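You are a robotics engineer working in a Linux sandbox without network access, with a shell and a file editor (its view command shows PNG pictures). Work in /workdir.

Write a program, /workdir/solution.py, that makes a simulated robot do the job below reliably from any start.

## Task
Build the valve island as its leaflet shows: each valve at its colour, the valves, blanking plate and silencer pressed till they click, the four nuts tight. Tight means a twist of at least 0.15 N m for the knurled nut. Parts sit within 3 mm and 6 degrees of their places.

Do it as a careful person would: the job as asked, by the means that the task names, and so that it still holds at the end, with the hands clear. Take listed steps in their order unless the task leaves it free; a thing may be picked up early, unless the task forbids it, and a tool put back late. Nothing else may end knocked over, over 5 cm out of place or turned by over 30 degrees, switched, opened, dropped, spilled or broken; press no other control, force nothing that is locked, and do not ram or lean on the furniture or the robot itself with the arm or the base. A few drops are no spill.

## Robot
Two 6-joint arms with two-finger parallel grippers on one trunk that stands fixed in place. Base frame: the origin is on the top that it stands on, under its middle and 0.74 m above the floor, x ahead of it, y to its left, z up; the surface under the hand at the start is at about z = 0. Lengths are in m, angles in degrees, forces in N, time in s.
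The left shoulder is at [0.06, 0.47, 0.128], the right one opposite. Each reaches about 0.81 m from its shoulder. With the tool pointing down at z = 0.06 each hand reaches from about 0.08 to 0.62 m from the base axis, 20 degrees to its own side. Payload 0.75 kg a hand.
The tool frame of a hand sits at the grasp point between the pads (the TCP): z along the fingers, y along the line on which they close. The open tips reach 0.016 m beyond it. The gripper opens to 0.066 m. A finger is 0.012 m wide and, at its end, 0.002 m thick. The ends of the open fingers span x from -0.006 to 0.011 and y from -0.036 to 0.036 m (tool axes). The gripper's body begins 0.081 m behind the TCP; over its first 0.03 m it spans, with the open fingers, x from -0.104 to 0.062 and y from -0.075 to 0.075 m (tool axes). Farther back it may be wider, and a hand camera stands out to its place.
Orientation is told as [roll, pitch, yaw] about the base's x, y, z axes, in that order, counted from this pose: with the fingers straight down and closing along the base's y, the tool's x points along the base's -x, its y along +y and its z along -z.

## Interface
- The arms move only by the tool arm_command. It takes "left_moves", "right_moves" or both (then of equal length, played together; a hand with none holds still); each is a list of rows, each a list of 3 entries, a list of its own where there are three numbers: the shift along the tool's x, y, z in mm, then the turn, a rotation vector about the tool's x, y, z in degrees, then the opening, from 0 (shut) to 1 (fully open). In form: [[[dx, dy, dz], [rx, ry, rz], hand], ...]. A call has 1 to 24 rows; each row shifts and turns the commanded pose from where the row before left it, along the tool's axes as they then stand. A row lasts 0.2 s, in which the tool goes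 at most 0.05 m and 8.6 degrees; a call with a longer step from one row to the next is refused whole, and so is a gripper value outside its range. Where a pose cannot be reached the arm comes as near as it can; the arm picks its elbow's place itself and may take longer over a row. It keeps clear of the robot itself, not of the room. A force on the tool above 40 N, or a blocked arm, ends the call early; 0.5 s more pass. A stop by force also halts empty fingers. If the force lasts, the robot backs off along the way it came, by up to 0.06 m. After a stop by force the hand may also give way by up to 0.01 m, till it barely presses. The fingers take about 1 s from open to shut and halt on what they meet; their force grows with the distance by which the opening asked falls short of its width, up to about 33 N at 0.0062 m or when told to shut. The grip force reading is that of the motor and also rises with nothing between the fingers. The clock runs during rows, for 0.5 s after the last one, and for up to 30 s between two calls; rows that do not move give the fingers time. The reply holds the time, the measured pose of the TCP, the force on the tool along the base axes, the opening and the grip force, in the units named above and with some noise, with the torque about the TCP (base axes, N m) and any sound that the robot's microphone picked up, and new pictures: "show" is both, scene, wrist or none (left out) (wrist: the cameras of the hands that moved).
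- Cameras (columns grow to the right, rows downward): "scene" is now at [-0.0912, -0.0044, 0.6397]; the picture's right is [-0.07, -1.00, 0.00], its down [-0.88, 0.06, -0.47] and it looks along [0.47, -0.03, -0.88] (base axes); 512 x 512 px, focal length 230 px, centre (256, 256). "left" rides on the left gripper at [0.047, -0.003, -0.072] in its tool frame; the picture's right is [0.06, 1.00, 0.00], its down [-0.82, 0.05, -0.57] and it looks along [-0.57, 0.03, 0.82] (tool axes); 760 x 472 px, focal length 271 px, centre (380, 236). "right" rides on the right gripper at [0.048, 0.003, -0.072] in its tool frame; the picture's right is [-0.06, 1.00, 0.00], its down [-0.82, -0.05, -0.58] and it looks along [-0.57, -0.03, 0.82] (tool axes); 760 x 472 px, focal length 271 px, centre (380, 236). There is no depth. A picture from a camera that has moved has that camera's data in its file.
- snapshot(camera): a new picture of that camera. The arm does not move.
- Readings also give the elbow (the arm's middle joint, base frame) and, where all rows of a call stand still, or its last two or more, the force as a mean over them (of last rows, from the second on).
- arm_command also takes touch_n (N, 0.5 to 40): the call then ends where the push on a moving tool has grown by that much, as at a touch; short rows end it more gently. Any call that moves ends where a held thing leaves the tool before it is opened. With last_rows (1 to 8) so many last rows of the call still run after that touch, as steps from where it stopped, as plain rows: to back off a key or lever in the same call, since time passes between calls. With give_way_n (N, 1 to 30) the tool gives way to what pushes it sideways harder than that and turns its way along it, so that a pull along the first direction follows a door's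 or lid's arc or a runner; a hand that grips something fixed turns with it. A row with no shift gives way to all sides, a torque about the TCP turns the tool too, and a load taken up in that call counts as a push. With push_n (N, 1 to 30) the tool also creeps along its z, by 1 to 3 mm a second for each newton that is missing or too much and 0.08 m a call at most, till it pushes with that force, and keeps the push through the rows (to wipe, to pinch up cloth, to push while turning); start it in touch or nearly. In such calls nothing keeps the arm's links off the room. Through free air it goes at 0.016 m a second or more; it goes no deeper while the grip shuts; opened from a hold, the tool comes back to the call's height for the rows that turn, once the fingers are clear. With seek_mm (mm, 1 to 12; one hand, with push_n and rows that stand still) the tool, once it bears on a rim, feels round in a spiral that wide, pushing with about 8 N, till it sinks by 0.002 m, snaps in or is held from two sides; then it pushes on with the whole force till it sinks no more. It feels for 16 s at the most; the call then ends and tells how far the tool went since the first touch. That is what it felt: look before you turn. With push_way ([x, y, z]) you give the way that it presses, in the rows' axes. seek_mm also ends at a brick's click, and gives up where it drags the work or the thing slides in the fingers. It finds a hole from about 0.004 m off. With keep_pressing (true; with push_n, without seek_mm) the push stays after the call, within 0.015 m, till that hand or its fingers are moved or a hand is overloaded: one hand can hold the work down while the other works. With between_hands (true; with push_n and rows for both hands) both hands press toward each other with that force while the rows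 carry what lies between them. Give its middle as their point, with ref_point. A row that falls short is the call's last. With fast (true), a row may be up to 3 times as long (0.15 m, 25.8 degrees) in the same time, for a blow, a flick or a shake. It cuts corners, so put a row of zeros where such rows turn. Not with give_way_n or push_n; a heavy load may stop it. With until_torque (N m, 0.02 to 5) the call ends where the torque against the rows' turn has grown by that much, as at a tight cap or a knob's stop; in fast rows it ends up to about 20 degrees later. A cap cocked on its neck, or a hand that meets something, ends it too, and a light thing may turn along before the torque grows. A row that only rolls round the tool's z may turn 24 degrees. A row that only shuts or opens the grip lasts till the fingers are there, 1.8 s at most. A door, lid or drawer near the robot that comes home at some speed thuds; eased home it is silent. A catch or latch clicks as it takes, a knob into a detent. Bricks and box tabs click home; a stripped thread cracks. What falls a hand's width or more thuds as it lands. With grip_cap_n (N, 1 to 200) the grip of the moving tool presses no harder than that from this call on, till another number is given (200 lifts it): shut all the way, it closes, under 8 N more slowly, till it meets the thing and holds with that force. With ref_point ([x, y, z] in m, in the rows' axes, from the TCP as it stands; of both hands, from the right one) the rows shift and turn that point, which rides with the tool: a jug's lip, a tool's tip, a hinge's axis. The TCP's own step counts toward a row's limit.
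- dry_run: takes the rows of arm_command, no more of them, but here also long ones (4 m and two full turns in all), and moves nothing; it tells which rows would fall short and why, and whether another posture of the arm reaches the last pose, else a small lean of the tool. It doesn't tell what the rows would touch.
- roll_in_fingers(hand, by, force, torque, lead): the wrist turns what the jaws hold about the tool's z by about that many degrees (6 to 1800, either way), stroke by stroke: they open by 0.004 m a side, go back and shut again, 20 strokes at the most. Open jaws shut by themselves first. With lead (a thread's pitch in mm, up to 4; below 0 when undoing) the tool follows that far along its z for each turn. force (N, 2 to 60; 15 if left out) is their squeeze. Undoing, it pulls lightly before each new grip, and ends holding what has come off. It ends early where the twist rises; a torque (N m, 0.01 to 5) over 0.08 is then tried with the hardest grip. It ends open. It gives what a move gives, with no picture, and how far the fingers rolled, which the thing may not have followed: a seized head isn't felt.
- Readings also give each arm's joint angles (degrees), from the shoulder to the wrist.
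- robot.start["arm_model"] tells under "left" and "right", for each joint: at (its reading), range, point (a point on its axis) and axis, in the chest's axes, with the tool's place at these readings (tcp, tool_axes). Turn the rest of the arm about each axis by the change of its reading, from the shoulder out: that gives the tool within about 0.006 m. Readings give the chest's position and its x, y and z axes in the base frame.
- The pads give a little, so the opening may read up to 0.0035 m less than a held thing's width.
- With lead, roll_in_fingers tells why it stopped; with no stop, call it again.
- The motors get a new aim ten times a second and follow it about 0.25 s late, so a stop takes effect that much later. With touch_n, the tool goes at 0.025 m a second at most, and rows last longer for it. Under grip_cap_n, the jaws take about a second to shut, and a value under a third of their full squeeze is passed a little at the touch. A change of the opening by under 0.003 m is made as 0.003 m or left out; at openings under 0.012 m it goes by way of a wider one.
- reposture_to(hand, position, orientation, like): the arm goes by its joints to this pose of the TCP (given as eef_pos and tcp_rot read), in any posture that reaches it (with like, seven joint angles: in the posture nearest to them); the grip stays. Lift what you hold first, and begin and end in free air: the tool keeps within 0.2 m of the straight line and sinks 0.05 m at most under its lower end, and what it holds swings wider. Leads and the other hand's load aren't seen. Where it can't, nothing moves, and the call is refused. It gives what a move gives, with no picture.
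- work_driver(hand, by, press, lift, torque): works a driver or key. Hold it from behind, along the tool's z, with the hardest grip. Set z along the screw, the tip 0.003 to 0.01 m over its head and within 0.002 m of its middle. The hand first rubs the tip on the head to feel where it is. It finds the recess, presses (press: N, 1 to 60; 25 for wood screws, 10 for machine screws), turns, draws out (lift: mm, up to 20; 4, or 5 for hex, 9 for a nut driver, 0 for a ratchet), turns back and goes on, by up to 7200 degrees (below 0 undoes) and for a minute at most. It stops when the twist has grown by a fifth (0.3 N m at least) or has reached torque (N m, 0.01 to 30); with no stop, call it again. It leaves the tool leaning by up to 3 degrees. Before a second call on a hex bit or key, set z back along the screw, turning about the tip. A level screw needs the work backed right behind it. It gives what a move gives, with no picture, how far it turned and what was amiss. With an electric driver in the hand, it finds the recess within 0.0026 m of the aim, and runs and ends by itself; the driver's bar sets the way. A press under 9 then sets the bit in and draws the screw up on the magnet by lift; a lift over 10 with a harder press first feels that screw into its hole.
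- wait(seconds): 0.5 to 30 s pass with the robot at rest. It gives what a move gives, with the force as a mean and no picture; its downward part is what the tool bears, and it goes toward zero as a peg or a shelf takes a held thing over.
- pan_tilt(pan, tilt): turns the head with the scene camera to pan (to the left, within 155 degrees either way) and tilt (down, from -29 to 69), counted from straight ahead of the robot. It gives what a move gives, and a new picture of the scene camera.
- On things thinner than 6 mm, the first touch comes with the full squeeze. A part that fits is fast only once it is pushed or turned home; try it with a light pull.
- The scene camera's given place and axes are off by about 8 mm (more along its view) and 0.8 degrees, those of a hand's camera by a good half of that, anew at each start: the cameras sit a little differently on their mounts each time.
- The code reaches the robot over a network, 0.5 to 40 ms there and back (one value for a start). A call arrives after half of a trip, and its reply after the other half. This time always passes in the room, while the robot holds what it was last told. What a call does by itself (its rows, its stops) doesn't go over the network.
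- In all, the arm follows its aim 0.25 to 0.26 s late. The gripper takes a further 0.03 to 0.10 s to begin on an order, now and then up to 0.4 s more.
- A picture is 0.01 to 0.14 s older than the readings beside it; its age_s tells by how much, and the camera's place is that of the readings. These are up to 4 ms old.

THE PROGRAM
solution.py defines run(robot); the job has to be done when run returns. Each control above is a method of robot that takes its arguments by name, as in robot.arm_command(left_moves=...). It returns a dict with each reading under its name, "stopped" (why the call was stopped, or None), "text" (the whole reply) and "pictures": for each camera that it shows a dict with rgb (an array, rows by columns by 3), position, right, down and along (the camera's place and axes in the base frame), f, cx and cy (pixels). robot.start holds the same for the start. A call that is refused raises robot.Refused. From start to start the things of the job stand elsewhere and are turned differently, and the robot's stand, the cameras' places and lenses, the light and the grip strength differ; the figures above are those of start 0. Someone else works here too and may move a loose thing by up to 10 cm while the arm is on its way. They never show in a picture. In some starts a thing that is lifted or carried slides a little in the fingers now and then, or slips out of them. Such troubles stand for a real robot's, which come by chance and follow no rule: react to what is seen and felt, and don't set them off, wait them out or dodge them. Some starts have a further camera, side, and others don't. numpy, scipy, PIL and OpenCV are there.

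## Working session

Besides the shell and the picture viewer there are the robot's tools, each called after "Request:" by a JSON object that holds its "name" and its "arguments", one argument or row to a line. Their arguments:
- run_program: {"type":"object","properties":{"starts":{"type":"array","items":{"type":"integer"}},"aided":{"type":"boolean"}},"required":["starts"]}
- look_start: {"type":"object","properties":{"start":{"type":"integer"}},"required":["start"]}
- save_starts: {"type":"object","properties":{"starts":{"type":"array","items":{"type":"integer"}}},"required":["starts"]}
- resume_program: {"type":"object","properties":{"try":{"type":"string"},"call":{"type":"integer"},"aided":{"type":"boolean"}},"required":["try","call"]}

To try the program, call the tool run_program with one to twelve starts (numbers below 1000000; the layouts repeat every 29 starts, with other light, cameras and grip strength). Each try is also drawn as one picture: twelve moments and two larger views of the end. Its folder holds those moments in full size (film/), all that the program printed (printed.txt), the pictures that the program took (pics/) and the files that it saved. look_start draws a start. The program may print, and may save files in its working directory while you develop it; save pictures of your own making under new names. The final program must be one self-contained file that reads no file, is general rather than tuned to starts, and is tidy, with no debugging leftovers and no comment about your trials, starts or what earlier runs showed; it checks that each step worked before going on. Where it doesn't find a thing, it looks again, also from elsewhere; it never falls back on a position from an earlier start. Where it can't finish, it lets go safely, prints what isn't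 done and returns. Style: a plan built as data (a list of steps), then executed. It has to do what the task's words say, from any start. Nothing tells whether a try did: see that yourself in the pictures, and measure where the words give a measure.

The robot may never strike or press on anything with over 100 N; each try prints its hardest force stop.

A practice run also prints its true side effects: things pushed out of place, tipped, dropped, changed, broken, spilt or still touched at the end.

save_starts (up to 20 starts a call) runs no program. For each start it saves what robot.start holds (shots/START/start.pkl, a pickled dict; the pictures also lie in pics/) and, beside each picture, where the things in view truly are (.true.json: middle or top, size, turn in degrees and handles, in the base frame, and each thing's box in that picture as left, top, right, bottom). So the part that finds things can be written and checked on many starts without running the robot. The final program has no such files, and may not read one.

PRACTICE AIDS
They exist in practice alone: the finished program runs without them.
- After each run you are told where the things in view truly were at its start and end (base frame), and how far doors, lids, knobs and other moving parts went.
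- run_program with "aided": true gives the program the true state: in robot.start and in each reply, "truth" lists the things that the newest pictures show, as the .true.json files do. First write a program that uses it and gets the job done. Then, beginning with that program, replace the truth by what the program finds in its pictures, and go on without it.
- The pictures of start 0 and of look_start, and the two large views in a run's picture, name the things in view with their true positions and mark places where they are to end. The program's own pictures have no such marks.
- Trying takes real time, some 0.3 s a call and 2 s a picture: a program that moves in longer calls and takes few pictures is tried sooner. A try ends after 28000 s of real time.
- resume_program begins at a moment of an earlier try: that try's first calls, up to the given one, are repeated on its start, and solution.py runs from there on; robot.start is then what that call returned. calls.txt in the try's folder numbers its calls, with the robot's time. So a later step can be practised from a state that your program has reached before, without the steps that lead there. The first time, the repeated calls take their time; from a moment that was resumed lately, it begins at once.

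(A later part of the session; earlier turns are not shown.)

```bash
cd /workdir && cat src/f_cell.py src/g_grips.py
```

```text
# ---------------------------------------------------------------- the cell: what is where

class Thing:
    """A loose part. Its quality tells how well its edges fitted the last near picture; 0 before there was one."""

    def __init__(self, kind, where, quality=0.0):
        self.kind, self.pose, self.quality = kind, where, quality

    @property
    def middle(self):
        return apply(self.pose, SHAPES[self.kind].middle)

    @property
    def body(self):
        return Body(SHAPES[self.kind], self.pose)

    @property
    def lies_oddly(self):
        usual = [abs(up[2]) for up in UPS[self.kind][0]] == [0]
        return abs(self.pose[2, 2]) > 0.5 if usual else all(angle(self.pose[2, :3], up) > 30 for up in UPS[self.kind][0])

    def lookalikes(self):
        """Things that take up nearly the same room."""
        if self.kind in VALVES:
            return [Thing(kind, self.pose) for kind in VALVES if kind != self.kind]
        flip = pose(Z * SHAPES[self.kind].size[2]) @ turn(Y, 180)
        turns = {"coil": [turn(Z, 90), turn(Z, 180), turn(Z, 270), flip], "nut": [flip],
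                 "blanking plate": [turn(Z, 180), flip]}.get(self.kind, [])
        things = [Thing(self.kind, self.pose @ each) for each in turns]
        return [thing for thing in things if apply(thing.pose, thing.body.shape.corners)[:, 2].min() > -4]


def level(where):
    """The pose flat on the table that is nearest to this one."""
    return pose(where[:3, 3] * [1, 1, 0]) @ turn(Z, heading(where[:3, 0]))


class Cell:
    """The two arms, and what is known of the things on the table."""

    def __init__(self, robot):
        self.robot = robot
        self.arms = [Arm(robot, side) for side in SHOULDER]
        self.manifold = pose([270, -40, 0])
        self.leaflet = pose([400, -50, 0]) @ turn(Z, -90)
        self.mounted, self.loose, self.faults, self.looks = [], [], [], []
        self.held, self.mishaps, self.last_place = None, 0, self.manifold[:3, 3]
        self.head_error = np.eye(4)

    @property
    def island(self):
        return Body(island_shape(tuple(self.mounted)), self.manifold)

    def surroundings(self):
        return [Body(FIXTURES, np.eye(4)), Body(SHAPES["leaflet"], self.leaflet)]

    def bodies(self, but=None):
        return [*self.surroundings(), self.island] + [t.body for t in self.loose if t is not but]

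    def go(self, arm, joints, margin=20.0):
        """Moves through free air, with the other arm parked."""
        for other in self.arms:
            if other is not arm:
                self.park(other)
        self.travel(arm, joints, margin)

    def travel(self, arm, joints, margin=20.0):
        path = route(arm, joints, self.bodies(), self.held and self.held.body, margin)
        if path is None:
            raise Trouble("no clear way")
        stopped = arm.follow(path)["stopped"]
        if stopped:
            raise Trouble(f"the {arm.side} arm was stopped: {stopped}")

    def park(self, arm):
        home = arm.reach(arm.shoulder @ pose([230, 0, 140], FINGERS_DOWN))
        if np.abs(arm.joints - home).max() > 0.15:
            self.travel(arm, home)

    def overview(self):
        """A picture of the head's camera with both arms out of the way."""
        for arm in self.arms:
            self.park(arm)
        picture = self.robot.snapshot(camera="scene")["pictures"]["scene"]
        return View(picture, self.head_error @ told_camera(picture))

    def find_manifold(self, view):
        shape = self.island.shape
        poses = [pose([270, -40, 0]) @ turn(Z, yaw) for yaw in range(0, 360, 10)]
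        rough = search(view, shape, poses, 280, self.surroundings()[:1], cells=40)[0][1]
        poses = [rough @ turn(Z, yaw + flip) for yaw in (-5, 0, 5) for flip in (0, 180)]
        likeness, where = search(view, shape, poses, 25, cells=100)[0]
        if likeness < 0.6:
            raise Trouble("the manifold is not in sight")
        self.manifold = level(fit(view, Body(shape, where), [8, 8, 0.1, 0.1, 0.1, 3], (3, 2, 2)).pose)

    def find_leaflet(self, view):
        poses = [pose([430, -60, 0]) @ turn(Z, yaw) for yaw in range(-120, -59, 3)]
        self.leaflet = search(view, SHAPES["leaflet's foot"], poses, 190, [self.island], cells=70, rim=6)[0][1]

    def sight_manifold(self, view, yaws, radius):
        """The manifold as it seems to stand in a picture whose camera's pose is only roughly known."""
        shape = self.island.shape
        fits = []
        for _, where in search(view, shape, [self.manifold @ turn(Z, yaw) for yaw in yaws], radius, cells=80)[:3]:
            fits.append(fit(view, Body(shape, where), [15, 15, 15, 5, 5, 5], (14, 10, 7, 5, 3, 2)))
            if fits[-1].quality > 0.8:
                break
        return max(fits, key=lambda result: result.quality)

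    def gauge_postures(self, arm, count):
        """Postures as unlike each other as can be, from which the arm's camera sees the manifold."""
        random, bodies, postures = np.random.default_rng(1), self.bodies(), []
        for _ in range(1500):
            point = apply(self.manifold, [random.uniform(-110, 110), 0, TOP])
            axes = tool_axes(random.uniform(0, 360), random.uniform(0, 35), random.uniform(0, 360))
            tool = viewing(point, axes, random.uniform(205, 260))
            joints = arm.reach(tool)
            if joints is not None and tool[2, 3] > 140 and clearance(arm_balls(arm, joints, FULL_GAP), bodies) > 55:
                postures.append(joints)
            if len(postures) == 120:
                break
        chosen = sorted(postures, key=lambda joints: norm(joints - arm.joints))[:1]
        while postures and len(chosen) < count:
            chosen.append(max(postures, key=lambda q: norm((q - np.array(chosen)) * [1, 1, 1, 1.5, 1.5, 0.5]).min()))
        return chosen[:1] + sorted(chosen[1:], key=lambda joints: joints[5])

    def measure_arms(self):
        """Finds each arm's joint offsets and camera mount from pictures of the manifold."""
        sightings = []
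        for arm in self.arms:
            own = []
            for joints in self.gauge_postures(arm, 10):
                try:
                    self.go(arm, joints, 45)
                except Trouble:
                    continue
                view = arm.view()
                yaws = [yaw + flip for yaw in range(-12, 13, 4) for flip in (0, 180)[:1 if own or sightings else 2]]
                seen = self.sight_manifold(view, yaws if len(own) < 2 else (-3, 0, 3), 55)
                log("gauge", arm.side, np.degrees(joints).round(), round(seen.quality, 2), seen.count)
                if seen.quality > 0.75 and seen.count > 100:
                    if angle(seen.pose[:3, 0], self.manifold[:3, 0]) > 90:
                        self.manifold = self.manifold @ turn(Z, 180)
                    own.append(Sighting(arm, arm.read, inverse(view.camera) @ seen.pose, seen.sharpness))
                    self.manifold, _ = calibrate(self.arms, sightings + own, self.manifold)
            if len(own) < 6:
                raise Trouble(f"the {arm.side} camera saw too little of the manifold")
            sightings += own
        self.manifold, misses = calibrate(self.arms, sightings, self.manifold)
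        log("misses", misses.round(1), [(np.degrees(a.offsets).round(2), a.mount[:3, 3].round(1)) for a in self.arms])
        if np.percentile(misses, 80) > 6:
            raise Trouble("the pictures of the manifold don't agree")

    def correct_head(self, view):
        """Corrects the pose of the head's camera by the manifold, whose place the arms have measured."""
        shape = self.island.shape
        rough = search(view, shape, [self.manifold @ turn(Z, yaw) for yaw in (-2, 0, 2)], 40, cells=100)[0][1]
        seen = fit(view, Body(shape, rough), [8, 8, 8, 0.1, 0.1, 3], (3, 2, 2))
        if seen.quality > 0.6:
            shift = self.manifold @ inverse(seen.pose)
            self.head_error, view.camera = shift @ self.head_error, shift @ view.camera

    def survey(self, view):
        """Takes stock of the loose things anew from a picture of the head's camera."""
        self.loose = []
        self.discover(view, 1100, self.spot)

    def discover(self, view, reach, examine):
        """Adds the things that the picture shows and that aren't known yet."""
        tried = []
        for _ in range(3):
            places = [p for p in patches(view, self.bodies(), reach) if all(norm(p - t) > 15 for t in tried)]
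            for place in places:
                tried.append(place)
                if clearance(np.array([[*place[:2], 10, 0]]), [t.body for t in self.loose]) > 2:
                    examine(view, place)
            if not places:
                break

    def spot(self, view, place):
        """Adds the thing at that place in a far picture."""
        others = self.bodies()
        for unusual in (False, True)[:1 + bool(self.mishaps)]:
            match = recognise(view, place, others, unusual)[0]
            thing = Thing(match.kind, match.pose)
            if match.likeness > 0.68 and visibility(view, thing.body, others) > 0.6:
                return self.loose.append(thing)

    def identify(self, view, place, guesses=()):
        """Adds the thing at that place in a near picture, if the picture looks down on it steeply enough."""
        def weigh(thing):
            self.sharpen(view, thing, 10 if thing in guesses else 4)
            gain = evidence(view, thing.body, others)
            sure = thing.quality > 0.48 and gain.mean() > 0.1
            return sure, math.log(max(gain.sum(), 1)) + thing.quality - 0.2 * thing.lies_oddly

        if not view.looks_down_on(place):
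            return
        others = self.bodies()
        things = [Thing(match.kind, match.pose) for match in recognise(view, place, others, bool(self.mishaps))]
        weights = {thing: weigh(thing) for thing in [*things, *guesses] if visibility(view, thing.body, others) > 0.6}
        if weights:
            weights.update({thing: weigh(thing) for thing in max(weights, key=weights.get).lookalikes()})
            thing = max(weights, key=weights.get)
            log("   identify", place.round(), thing.kind, thing.middle.round(), np.round(weights[thing], 2), round(thing.quality, 2))
            if weights[thing][0]:
                self.loose.append(thing)

    def sharpen(self, view, thing, radius):
        """Fits the edges of a loose thing, within that radius of where it is thought to be, to a near picture."""
        others = self.bodies(but=thing)
        turns = [0] if len(equivalents(thing.kind, thing.pose)) > 1 else range(-9, 10, 3)
        edges = visible_edges(view, thing.body, others)
        where = sweep(view, thing.pose, edges, pose(thing.middle), lattice(radius, 1, X, Y), Z, turns)
        seen = fit(view, Body(thing.body.shape, where), [2, 2, 0.5, 0.5, 0.5, 4], (5, 3, 2), others)
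        thing.quality = seen.quality
        if seen.quality > 0.4:
            thing.pose = seen.pose

    def notice(self, view, point, radius=95):
        """Brings up to date what is known of the loose things round a point, from a hand's picture."""
        for thing in sorted(self.loose, key=lambda t: norm(t.middle - point)):
            if norm(thing.middle - point) < radius and visibility(view, thing.body, self.bodies(but=thing)) > 0.8:
                before = thing.quality
                if before:
                    self.sharpen(view, thing, 6)
                if thing.quality < max(0.5, before - 0.2):
                    thing.quality = 0
                    if view.looks_down_on(thing.middle * [1, 1, 0]):
                        self.loose.remove(thing)
                        self.identify(view, thing.middle * [1, 1, 0], [thing])
        self.discover(view, 330, self.identify)

    def inspect(self, point, arms):
        """Looks at what lies round a point from as steeply above as one of these arms can, from a new side each time."""
        point, bodies, choices = point * [1, 1, 0], self.bodies(), []
        for arm, yaw, lean, distance in itertools.product(arms, range(0, 360, 30), (0, 15, 30, 45, 55), (205, 245)):
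            tool = viewing(point, tool_axes(yaw, lean, heading(point - arm.shoulder[:3, 3])), distance)
            joints, eye = arm.reach(tool), (tool @ arm.mount)[:3, 3]
            if joints is not None:
                stale = sum(norm(eye - earlier) < 45 and norm(point - aim) < 20 for earlier, aim in self.looks)
                cost = angle(eye - point, Z) + distance / 4 + 4 * norm(joints - arm.joints) + 25 * stale
                choices.append((cost, arm, joints, eye))
        for _, arm, joints, eye in sorted(choices, key=lambda choice: choice[0]):
            if clearance(arm_balls(arm, joints, FULL_GAP), bodies) > 25:
                self.looks.append((eye, point))
                arm.opening = FULL_GAP
                self.go(arm, joints)
                return self.notice(arm.view(), point)
        raise Trouble("no hand can look at the place")
# ---------------------------------------------------------------- choosing grips

PAD, TIPS = np.array([0, 0, 11.5]), np.array([2.2, 0, 15.7])  # in the tool's frame: where the fingers hold, and end
# For each kind: where the fingertips may hold it, the direction in which they close, its width there,
# and what that hold costs beside the best.
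HOLDS = {
    **{kind: [((0, 0, 22), X, 30, 0), ((0, STEM_Y, 48), Y, 9, 3), ((0, 0, 20), Y, 60, 6)] for kind in VALVES},
    "blanking plate": [((0, 0, 11), X, 30, 0), ((0, 0, 10), Z, 20, 3), ((0, 0, 10), Y, 60, 6)],
    "coil": [((0, 0, 16), X, 28, 0), ((0, 6, 15), Y, 40, 3), ((0, -8, 14), Z, 28, 4)],
    "silencer": [((0, 0, 36), X, 18, 0)],
    "nut": [((0, 0, 9.5), X, 23, 0)],
}
Grip = namedtuple("Grip", "number pose width cost")  # the pose is the tool's, in the thing's frame
Way = namedtuple("Way", "cost arm grip start stop")  # poses of the thing; no stop where it goes to its seat


@functools.cache
def grips(kind):
    result = []
    for point, closing, width, cost in HOLDS[kind]:
        first = np.roll(closing, 1)
        for y, degrees in itertools.product((closing, -closing), range(0, 360, 15)):
            z = apply(turn(closing, degrees), first)
            axes = np.array([np.cross(y, z), y, z]).T
            tool, balls = pose(point - axes @ PAD, axes), hand_balls(min(width + 10, FULL_GAP))
            if (SHAPES[kind].clearance(apply(tool, balls[:, :3])) - balls[:, 3]).min() > 1:
                result.append(Grip(len(result), tool, width, cost))
    return result


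def equivalents(kind, where):
    """The poses that can't be told from this one."""
    if kind not in ROUND:
        return [where]
    if abs(where[2, 2]) > 0.9:
        return [where @ turn(Z, yaw) for yaw in range(0, 360, 20)]
    x = unit(np.cross(Z, where[:3, 2]))
    return [pose(where[:3, 3], np.array([x, np.cross(where[:3, 2], x), where[:3, 2]]).T)]


def nearest_equivalent(kind, where, like):
    """The pose that can't be told from this one and is turned most nearly as the other is."""
    if kind not in ROUND:
        return where
    return where @ turn(Z, heading(where[:3, :3].T @ like[:3, 0]))


def strain(arm, tools, lift=25.0, most_lean=68.0):
    """What it costs the arm to take each of these poses and one a little higher: inf where it can't."""
    lean = np.degrees(np.arccos(np.clip(-tools[..., 2, 2], -1, 1)))
    room = np.minimum(slack(backward(arm.shoulder, tools)), slack(backward(arm.shoulder, pose(Z * lift) @ tools)))
    usable = (room > 0) & (lean < most_lean) & (np.abs(tools[..., 2, 1]) < 0.25)
    return np.where(usable, (lean / 25) ** 2 + lean / 15 + np.maximum(12 - room, 0) / 4, np.inf)


def room_for(arm, tool, opening, bodies):
    """How near the hand comes to anything at this pose and on its last stretch to it."""
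    joints = [backward(arm.shoulder, tool @ pose(-Z * back)) for back in (0, 15, 35)]
    balls = [arm_balls(arm, q, opening) for q in joints if not np.isnan(q).any()]
    return clearance(np.vstack(balls), bodies, table=1.0) if balls else -1


def best_opening(arm, tool, width, bodies):
    """The widest opening up to 12 mm a side that keeps clear of the bodies, or None."""
    for spare, needed in ((24, 4), (16, 3), (10, 2), (6, 1.5)):
        opening = min(width + spare, FULL_GAP)
        if room_for(arm, tool, opening, bodies) > needed:
            return opening
    return None


def ways_to_hold(arms, kind, poses, bodies, lift=25.0, lean=68.0):
    """For each arm and grip that work at one of these poses of a thing: the cost and the cheapest such pose."""
    ways, options = {}, grips(kind)
    tools = np.array(poses)[:, None] @ np.array([grip.pose for grip in options])
    for arm in arms:
        costs = strain(arm, tools, lift, lean)
        for number, grip in enumerate(options):
            for index in np.argsort(costs[:, number])[:8]:
                if np.isinf(costs[index, number]):
                    break
                opening = best_opening(arm, tools[index, number], grip.width, bodies)
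                if opening:
                    tight = (min(grip.width + 24, FULL_GAP) - opening) / 12
                    ways[arm, number] = costs[index, number] + grip.cost + tight, poses[index]
                    break
    return ways


def free_spots(kind, bodies):
    """Places in front of the robot where the thing can be put down with room round it."""
    spots = np.array([(x, y, 10.0) for x in range(70, 460, 25) for y in range(-350, 351, 25)])
    distance = np.min([shape.clearance(apply(inverse(where), spots)) for shape, where in bodies], 0)
    need = norm(SHAPES[kind].size[:2]) / 2 + 12
    return spots[distance > need] * [1, 1, 0], np.maximum(need + 30 - distance[distance > need], 0) / 15


def stopover(kind, starts, ends, ups, toward, bodies):
    """The cheapest way to put the thing down with one of these sides up, where one of the ends can take it."""
    options = grips(kind)
    spots, cramped = free_spots(kind, bodies)
    rests = np.array([turn(Z, yaw) @ resting(kind, up) for up in ups for yaw in range(0, 360, 20)])
    poses = np.array([pose(spot) for spot in spots])[:, None] @ rests
    begin = next(iter(starts.values()))[1][:3, 3]
    detour = (norm(spots - begin) + 0.7 * norm(spots - toward)) / 150 + cramped

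    def cheapest(ways):
        keys = [key for key in sorted(ways, key=lambda key: ways[key][0])
                if (rests @ options[key[1]].pose)[:, 2, 2].min() < -0.35][:24]
        costs = [strain(arm, poses @ options[number].pose) + ways[arm, number][0] for arm, number in keys]
        return keys, np.array(costs).reshape(len(keys), *poses.shape[:2])

    def first_clear(keys, costs, where):
        for index in np.argsort(costs)[:6]:
            arm, number = keys[index]
            opening = min(options[number].width + 16, FULL_GAP)
            if np.isfinite(costs[index]) and room_for(arm, where @ options[number].pose, opening, bodies) > 3:
                return keys[index]
        return None

    (put_keys, put), (take_keys, take) = cheapest(starts), cheapest(ends)
    if not put_keys or (ends and not take_keys):
        return None
    total = put.min(0) + (take.min(0) if ends else 0) + detour[:, None]
    for flat in np.argsort(total, None)[:600]:
        i, j = np.unravel_index(flat, total.shape)
        if np.isinf(total[i, j]):
            break
        key = first_clear(put_keys, put[:, i, j], poses[i, j])
        if key and (not ends or first_clear(take_keys, take[:, i, j], poses[i, j])):
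            return Way(total[i, j], key[0], options[key[1]], starts[key][1], poses[i, j])
    return None
```

```bash
cd /workdir && cat src/h_work.py src/i_mount.py
```

```text
# ---------------------------------------------------------------- the work

class Fitter(Cell):
    """Fetches the parts and puts them on the manifold."""

    def seats(self, step):
        return equivalents(step.kind, self.manifold @ pose(step.seat))

    def next_move(self, step):
        """The part to take for a step, and the way to move it: to its seat, or else to a better place for that."""
        kind, moves = step.kind, []
        ends = ways_to_hold(self.arms, kind, self.seats(step), self.bodies(), step.depth + 12, step.lean)
        if not ends:
            raise Trouble("no hand can reach the seat")
        starts = {thing: ways_to_hold(self.arms, kind, equivalents(kind, thing.pose), self.bodies(but=thing))
                  for thing in self.loose if thing.kind == kind}
        starts = {thing: ways for thing, ways in starts.items() if ways}
        for thing, ways in starts.items():
            moves += [(thing, Way(cost + ends[key][0], key[0], grips(kind)[key[1]], where, None))
                      for key, (cost, where) in ways.items() if key in ends]
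        toward = apply(self.manifold, step.seat)
        for ups, takers in ((UPS[kind][0][:1], ends), (UPS[kind][0] + UPS[kind][1], ends), (UPS[kind][0], {})):
            for thing, ways in starts.items() if not moves else ():
                way = stopover(kind, ways, takers, ups, toward, self.bodies(but=thing))
                moves += [(thing, way)] if way else []
        if not moves:
            raise Trouble(f"no {kind} is in sight and in reach")
        return min(moves, key=lambda move: move[1].cost)

    def fetch(self, step):
        """Gets a part into a hand that can put it on its seat; gives that arm."""
        for _ in range(16):
            if all(thing.kind != step.kind for thing in self.loose):
                self.look_for(step.kind)
            thing, way = self.next_move(step)
            if not thing.quality:
                self.inspect(thing.middle, [way.arm])
                continue
            self.last_place = thing.middle
            log("move", thing.kind, thing.middle.round(), way.arm.side, round(way.cost, 1), way.grip.width,
                "lean", round(angle(-(way.start @ way.grip.pose)[:3, 2], Z)), None if way.stop is None else way.stop[:3, 3].round())
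            thing = self.approach(thing, way)
            if thing:
                self.take(thing, way)
                if way.stop is None:
                    return way.arm
                self.put_down(way.arm, way.stop)
        raise Trouble("the part doesn't get any nearer")

    def look_for(self, kind):
        """Seeks a missing part with the head's camera, then with the hands' cameras all over the mat."""
        self.survey(self.overview())
        places = [np.array([x, y, 0.0]) for x in range(80, 560, 150) for y in range(-525, 526, 150)]
        places = [p for p in places if clearance(np.array([[*p[:2], 10, 0]]), self.surroundings()) > 0]
        for place in sorted(places, key=lambda place: norm(place - self.last_place)):
            if any(thing.kind == kind for thing in self.loose):
                return
            self.inspect(place, [min(self.arms, key=lambda arm: norm(place - arm.shoulder[:3, 3]))])

    def hover(self, arm, tool, backs):
        """Goes to a pose behind this one of the tool, as far back as the arm can."""
        for back, rise in backs:
            joints = arm.reach(pose(Z * rise) @ tool @ pose(-Z * back))
            if joints is not None and clearance(arm_balls(arm, joints, arm.opening), self.bodies()) > 4:
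                return self.go(arm, joints)
        raise Trouble("there is no room to come near")

    def approach(self, thing, way):
        """Looks at the part from close by; gives it as now seen, or None if the way no longer suits it."""
        way.arm.opening = FULL_GAP
        self.hover(way.arm, way.start @ way.grip.pose, [(65, 0), (45, 25), (45, 0), (20, 25), (0, 25)])
        self.notice(way.arm.view(), thing.middle)
        for seen in self.loose:
            if seen.kind == thing.kind and seen.quality and norm(seen.middle - thing.middle) < 20:
                seen.pose = nearest_equivalent(seen.kind, seen.pose, way.start)
                tool = seen.pose @ way.grip.pose
                if norm(as_six(inverse(way.start) @ seen.pose)[3:]) < 0.4 and np.isfinite(strain(way.arm, tool, 20)) \
                        and best_opening(way.arm, tool, way.grip.width, self.bodies(but=seen)):
                    return seen
        return None

    def take(self, thing, way):
        arm, grip = way.arm, way.grip
        arm.opening = best_opening(arm, thing.pose @ grip.pose, grip.width, self.bodies(but=thing))
        self.glide(arm, thing.pose @ grip.pose @ pose(-Z * 22))
        before = thing.pose
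        self.sharpen(arm.view(), thing, 4)
        log("   near", round(thing.quality, 2), six(before, thing.pose))
        if thing.quality < 0.4:
            thing.quality = 0
            raise Trouble(f"the {thing.kind} is no longer where it was")
        thing.pose = nearest_equivalent(thing.kind, thing.pose, before)
        tool = thing.pose @ grip.pose
        self.glide(arm, tool @ pose(-Z * 4))
        arm.settle(tool, 1.2, tries=4)
        arm.grip(0)
        self.loose.remove(thing)
        self.holder, self.held = arm, Thing(thing.kind, inverse(arm.tool) @ thing.pose)
        self.grip, self.width = grip, grip.width
        self.check_grip()
        self.learn_held(arm.view())
        self.glide(arm, pose(Z * 25) @ arm.tool)
        self.check_grip()

    def glide(self, arm, tool):
        path = arm.line(tool)
        stopped = arm.follow(path, stride=12)["stopped"] if path else "out of reach"
        if stopped:
            raise Trouble(f"the {arm.side} arm was stopped: {stopped}")

    def check_grip(self):
        if not -4 < self.holder.gap - self.width < 3:
            raise Trouble(f"the fingers don't hold the {self.held.kind} as they should")

    def learn_held(self, view):
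        """Measures how the part lies in the fingers while it still rests on the table."""
        tool, held = self.holder.tool, self.held
        shape, where = held.body.shape, tool @ held.pose
        edges, shifts = visible_edges(view, Body(shape, where), []), lattice(5, 0.7, X, Y)
        where = sweep(view, where, edges, pose(apply(tool, PAD)), shifts, Z, [0] if held.kind == "nut" else range(-8, 9, 2))
        seen = fit(view, Body(shape, where), [1.5, 1.5, 0.7, 0.7, 0.7, 2], (5, 3, 2), self.bodies())
        log("   gripped", round(seen.quality, 2), seen.count, six(tool @ held.pose, seen.pose))
        if seen.quality < 0.35:
            raise Trouble(f"the {held.kind} can't be made out in the fingers")
        held.pose, self.traced = inverse(tool) @ seen.pose, trace(view, Body(shape, seen.pose))

    def look_at_held(self, view):
        """Follows the part if it has slid in the fingers."""
        tool, held = self.holder.tool, self.held
        shape, where = held.body.shape, tool @ held.pose
        seen = fit(view, Body(shape, where), [1, 0.3, 1, 0.5, 1.5, 0.5], (3, 2), axes=tool[:3, :3], traced=self.traced)
        if seen.quality < 0.8:
            where = sweep(view, where, self.traced, tool @ pose(PAD), lattice(10, 1, X, Z), Y, range(-24, 25, 3))
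            slid = fit(view, Body(shape, where), [1.5, 0.5, 1.5, 0.7, 3, 0.7], (4, 3, 2), axes=tool[:3, :3], traced=self.traced)
            log("   slid?", round(seen.quality, 2), round(slid.quality, 2), six(tool @ held.pose, slid.pose))
            if slid.quality > seen.quality + 0.1:
                seen = slid
        log("   held", round(seen.quality, 2), seen.count, six(tool @ held.pose, seen.pose))
        if seen.quality < 0.45:
            raise Trouble(f"the {held.kind} can't be made out in the fingers")
        held.pose = inverse(tool) @ seen.pose

    def carry(self, where):
        """Takes the held part through free air to a pose."""
        joints = self.holder.reach(where @ inverse(self.held.pose))
        if joints is None:
            raise Trouble("the part can't be taken there as it lies in the fingers")
        self.go(self.holder, joints, 15)
        self.check_grip()

    def put_down(self, arm, where):
        self.carry(pose(Z * 20) @ where)
        self.look_at_held(arm.view())
        tool = where @ inverse(self.held.pose)
        self.glide(arm, pose(Z * 5) @ tool)
        arm.push(3, 1)
        thing = Thing(self.held.kind, pose((arm.tool - tool)[:3, 3] * [1, 1, 0]) @ where, 0.5)
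        self.let_go()
        self.loose.append(thing)

    def set_aside(self):
        """Stands the held part on a free place on the table, by feel."""
        arm, held, bodies = self.holder, self.held, self.bodies()
        lowest = apply(arm.tool @ held.pose, held.body.shape.corners)[:, 2].min()
        if lowest > 8:
            self.rise(arm, 45 if clearance(arm_balls(arm, arm.joints, arm.gap, held.body), bodies) < 8 else 0)
            starts = {(arm, self.grip.number): (0, arm.tool @ held.pose)}
            way = (stopover(held.kind, starts, {}, UPS[held.kind][0], arm.tool[:3, 3], bodies)
                   or stopover(held.kind, starts, {}, UPS[held.kind][1], arm.tool[:3, 3], bodies))
            if way is None:
                raise Trouble(f"there is no place to put the {held.kind} down")
            self.go(arm, arm.reach(pose(Z * 20) @ way.stop @ self.grip.pose), 15)
        arm.push(3, 2)
        self.let_go()

    def rise(self, arm, height):
        if height:
            arm.follow([arm.raised(arm.joints, height * share) for share in (0.25, 0.5, 0.75, 1)], stride=12)

    def free_hands(self):
        """Puts down what is held, and lifts the hands away from things."""
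        for arm in self.arms:
            arm.relax()
        if self.held and self.holder.grip(0) and self.holder.gap > 3:
            self.set_aside()
        self.held = None
        for arm in self.arms:
            self.rise(arm, 50 * (clearance(arm_balls(arm, arm.joints, arm.gap), self.bodies()) < 20))
            arm.grip(FULL_GAP)

    def let_go(self):
        """Opens the fingers as far as there is room, and draws them back."""
        arm = self.holder
        arm.grip(best_opening(arm, arm.tool, self.width, self.bodies()) or self.width + 6)
        self.held = None
        for back, rise in ((60, 0), (45, 15), (25, 25), (0, 25)):
            tool = pose(Z * rise) @ arm.tool @ pose(-Z * back)
            if arm.reach(tool) is not None:
                return self.glide(arm, tool)

    def look_at_island(self, view):
        """The island's pose as a hand's picture shows it."""
        carried = [Body(self.held.body.shape, self.holder.tool @ self.held.pose)] if self.held else []
        edges = visible_edges(view, self.island, carried)
        where = sweep(view, self.manifold, edges, pose(self.manifold[:3, 3]), lattice(7, 0.7, X, Y), Z, (-1, -0.5, 0, 0.5, 1))
        seen = fit(view, Body(self.island.shape, where), [1, 1, 0.5, 0.1, 0.1, 0.5], (3, 2, 2), carried)
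        log("   island", round(seen.quality, 2), seen.count, six(self.manifold, seen.pose))
        if seen.quality < 0.4:
            raise Trouble("the manifold is no longer where it was")
        if apart(seen.pose, self.manifold, [(-150, 0, TOP), (150, 0, TOP)]) > 2.2:
            self.manifold = level(seen.pose)
        return seen.pose

    def line_up(self, step, seat):
        """Brings the held part just over its seat, by the hand's pictures; gives the seat's pose."""
        arm = self.holder
        for attempt in range(4):
            view = arm.view()
            self.look_at_held(view)
            seat = nearest_equivalent(step.kind, self.look_at_island(view) @ pose(step.seat), seat)
            entry = seat @ pose(Z * (step.depth + 4))
            miss = as_six(inverse(entry) @ arm.tool @ self.held.pose)
            log("   rel", six(entry, arm.tool @ self.held.pose))
            if norm(miss[:2]) < 0.8 and abs(miss[2]) < 4 and norm(miss[3:]) < 0.03:
                break
            tool = entry @ inverse(self.held.pose)
            if miss[2] > 10:
                self.glide(arm, pose(Z * 6) @ tool)
            else:
                arm.nudge(pose(Z * 6) @ tool)
            arm.settle(tool, 0.6, run_up=6)
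            self.check_grip()
        return seat


# ---------------------------------------------------------------- mounting

# Where the fingertips press on a part that has not clicked yet, and how far apart they are for that.
PRESS_POINTS = {**{kind: ((0, 8, 31.5), 16) for kind in VALVES},
                "blanking plate": ((0, 0, 19.5), 14), "silencer": ((0, 0, 53.5), 0)}
PITCH = 1.25  # of the stems' thread
TIGHT, SNUG = 0.35, 0.22  # the twist in N m to which a nut is done up, and the one that will do if the fingers slip


class Builder(Fitter):
    """Puts the parts on the manifold and makes them fast."""

    def mount(self, step):
        arm = self.fetch(step)
        seats = self.seats(step)
        tools = np.array(seats) @ inverse(self.held.pose)
        cramped = [room_for(arm, tool, self.width + 8, self.bodies()) < 1.5 for tool in tools]
        seat = seats[np.argmin(strain(arm, tools, step.depth + 12) + 50 * np.array(cramped))]
        self.carry(pose(Z * (step.depth + 22)) @ seat)
        arm.clicks = 0
        for attempt in range(4):
            seat = self.line_up(step, seat)
            if self.lower(step, seat, feel=attempt > 0):
                return step.finish(self, step, seat)
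            self.glide(arm, pose(Z * 12) @ arm.tool)
        raise Trouble("the part doesn't go onto its seat")

    def height(self, seat):
        return (inverse(seat) @ self.holder.tool @ self.held.pose)[2, 3]

    def lower(self, step, seat, feel):
        """Lets the part down gently till it bears; tells whether it has gone as deep as it goes without force."""
        for _ in range(4):
            before = self.height(seat)
            self.holder.push(5, 1.2 + (before - step.rest) / 15)
            log("   lowered", six(seat, self.holder.tool @ self.held.pose))
            if self.height(seat) < step.rest + 2 or self.height(seat) > before - 1.5:
                break
        if feel and self.height(seat) > step.rest + 2:
            self.holder.push(10, 1, seek_mm=4)
            log("   felt", six(seat, self.holder.tool @ self.held.pose))
        self.check_grip()
        return self.height(seat) < step.rest + 2

    def leave(self, step, seat):
        """Lets go of the part and makes sure by a picture that it sits in its place."""
        self.let_go()
        if not self.sits(self.holder.view(), step):
            raise Trouble("the part doesn't sit in its place")
        self.mounted.append(step)

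    def sits(self, view, step):
        seat = self.look_at_island(view) @ pose(step.seat)
        seen = fit(view, Body(SHAPES[step.kind], seat), [1, 1, 1, 1, 1, 3], (6, 4, 3, 2), [self.island])
        miss = as_six(inverse(seat) @ seen.pose)
        log("   sits", round(seen.quality, 2), seen.count, six(seat, seen.pose))
        return seen.quality > 0.35 and norm(miss[:2]) < 2.5 and norm(miss[3:]) < 0.09

    def click_home(self, step, seat):
        arm = self.holder
        if not arm.clicks:
            arm.push(30, 2)
        log("   pressed", six(seat, arm.tool @ self.held.pose))
        self.leave(step, seat)
        for _ in range(3):
            if not arm.clicks:
                arm = self.press_on(step)
        if not arm.clicks:
            self.faults.append(f"{step.name}: no click was heard")

    def press_on(self, step):
        """Presses on a mounted part with the fingertips; gives the arm that did."""
        point, opening = PRESS_POINTS[step.kind]
        tips, bodies, ways = apply(self.manifold, np.add(step.seat, point)), self.bodies(), []
        for yaw, lean, arm in itertools.product((0, 180), (0, 10, 20, 30), self.arms):
            axes = tool_axes(heading(self.manifold[:3, 1]) + yaw, lean, heading(tips - arm.shoulder[:3, 3]))
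            tool = pose(tips + 6 * Z - axes @ TIPS, axes)
            if np.isfinite(strain(arm, tool)) and room_for(arm, tool, opening, bodies) > 1:
                ways.append((float(strain(arm, tool)), arm, tool))
        if not ways:
            raise Trouble("no hand can press on the part")
        _, arm, tool = min(ways, key=lambda way: way[0])
        arm.grip(opening)
        self.hover(arm, tool, [(0, 45), (0, 25)])
        tool = self.look_at_island(arm.view()) @ inverse(self.manifold) @ tool
        self.glide(arm, pose(Z * 6) @ tool)
        arm.settle(tool, 1.0, run_up=6)
        arm.clicks = 0
        arm.push(5, 1.2)
        arm.push(30, 3)
        self.glide(arm, pose(Z * 25) @ arm.tool)
        return arm

    def wrist_room(self, arm):
        """The least and the greatest angle of the last joint, in degrees, between which the hand can turn here."""
        bodies, here = self.surroundings(), math.degrees(arm.joints[5])
        ends = []
        for way in (-5, 5):
            end = here
            while abs(end + way) < 158 and clearance(arm_balls(arm, np.r_[arm.joints[:5], math.radians(end + way)], 32), bodies) > 15:
                end += way
            ends.append(end)
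        return ends

    def screw_tight(self, step, seat):
        """Runs the nut down in long strokes, and does it up in small steps, feeling the twist after each."""
        arm, turns, twists = self.holder, 0.0, [0.0]
        start, (least, most) = arm.tool, self.wrist_room(self.holder)
        free_turns = step.rest / PITCH - 0.9
        if most - least < 70:
            raise Trouble("the hand has no room to turn the nut")
        while twists[-1] < TIGHT and sum(twist > SNUG for twist in twists) < 4:
            if turns > free_turns + 4:
                raise Trouble("the nut turns without getting tight")
            if most - math.degrees(arm.joints[5]) < 15:
                self.regrip(least)
                twists = [0.0]
            before = math.degrees(arm.joints[5])
            stroke = min(most - before, 360 * (free_turns - turns))
            if stroke > 15:
                lagging = arm.tool[2, 3] > start[2, 3] - PITCH * turns - 0.5
                if arm.roll(stroke, until_torque=0.12, **({"push_n": 3} if lagging else {}))["stopped"]:
                    free_turns = turns
                arm.relax()
            else:
                arm.roll(14 if twists[-1] < 0.13 else 6, pause=3)
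                twists.append(arm.twist)
            turns += (math.degrees(arm.joints[5]) - before) / 360
            log("   stroke", round(turns, 2), round(arm.twist, 2), (arm.tool[:3, 3] - seat[:3, 3]).round(1), round(arm.gap, 1))
            self.check_grip()
        self.leave(step, seat)

    def regrip(self, degrees):
        arm = self.holder
        arm.grip(self.width + 8)
        arm.roll(degrees - math.degrees(arm.joints[5]))
        arm.grip(0)
        self.check_grip()

    def prepare(self):
        """Finds the manifold, measures the arms on it and takes stock of the table."""
        view = self.overview()
        self.find_manifold(view)
        self.find_leaflet(view)
        self.measure_arms()
        view = self.overview()
        self.correct_head(view)
        self.find_leaflet(view)
        self.survey(view)

    def recover(self):
        """Frees the hands after a trouble and takes stock of the table anew."""
        self.free_hands()
        view = self.overview()
        before = self.manifold
        self.find_manifold(view)
        if apart(before, self.manifold, self.island.shape.corners) < 7:
            self.manifold = before
        self.survey(view)
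```

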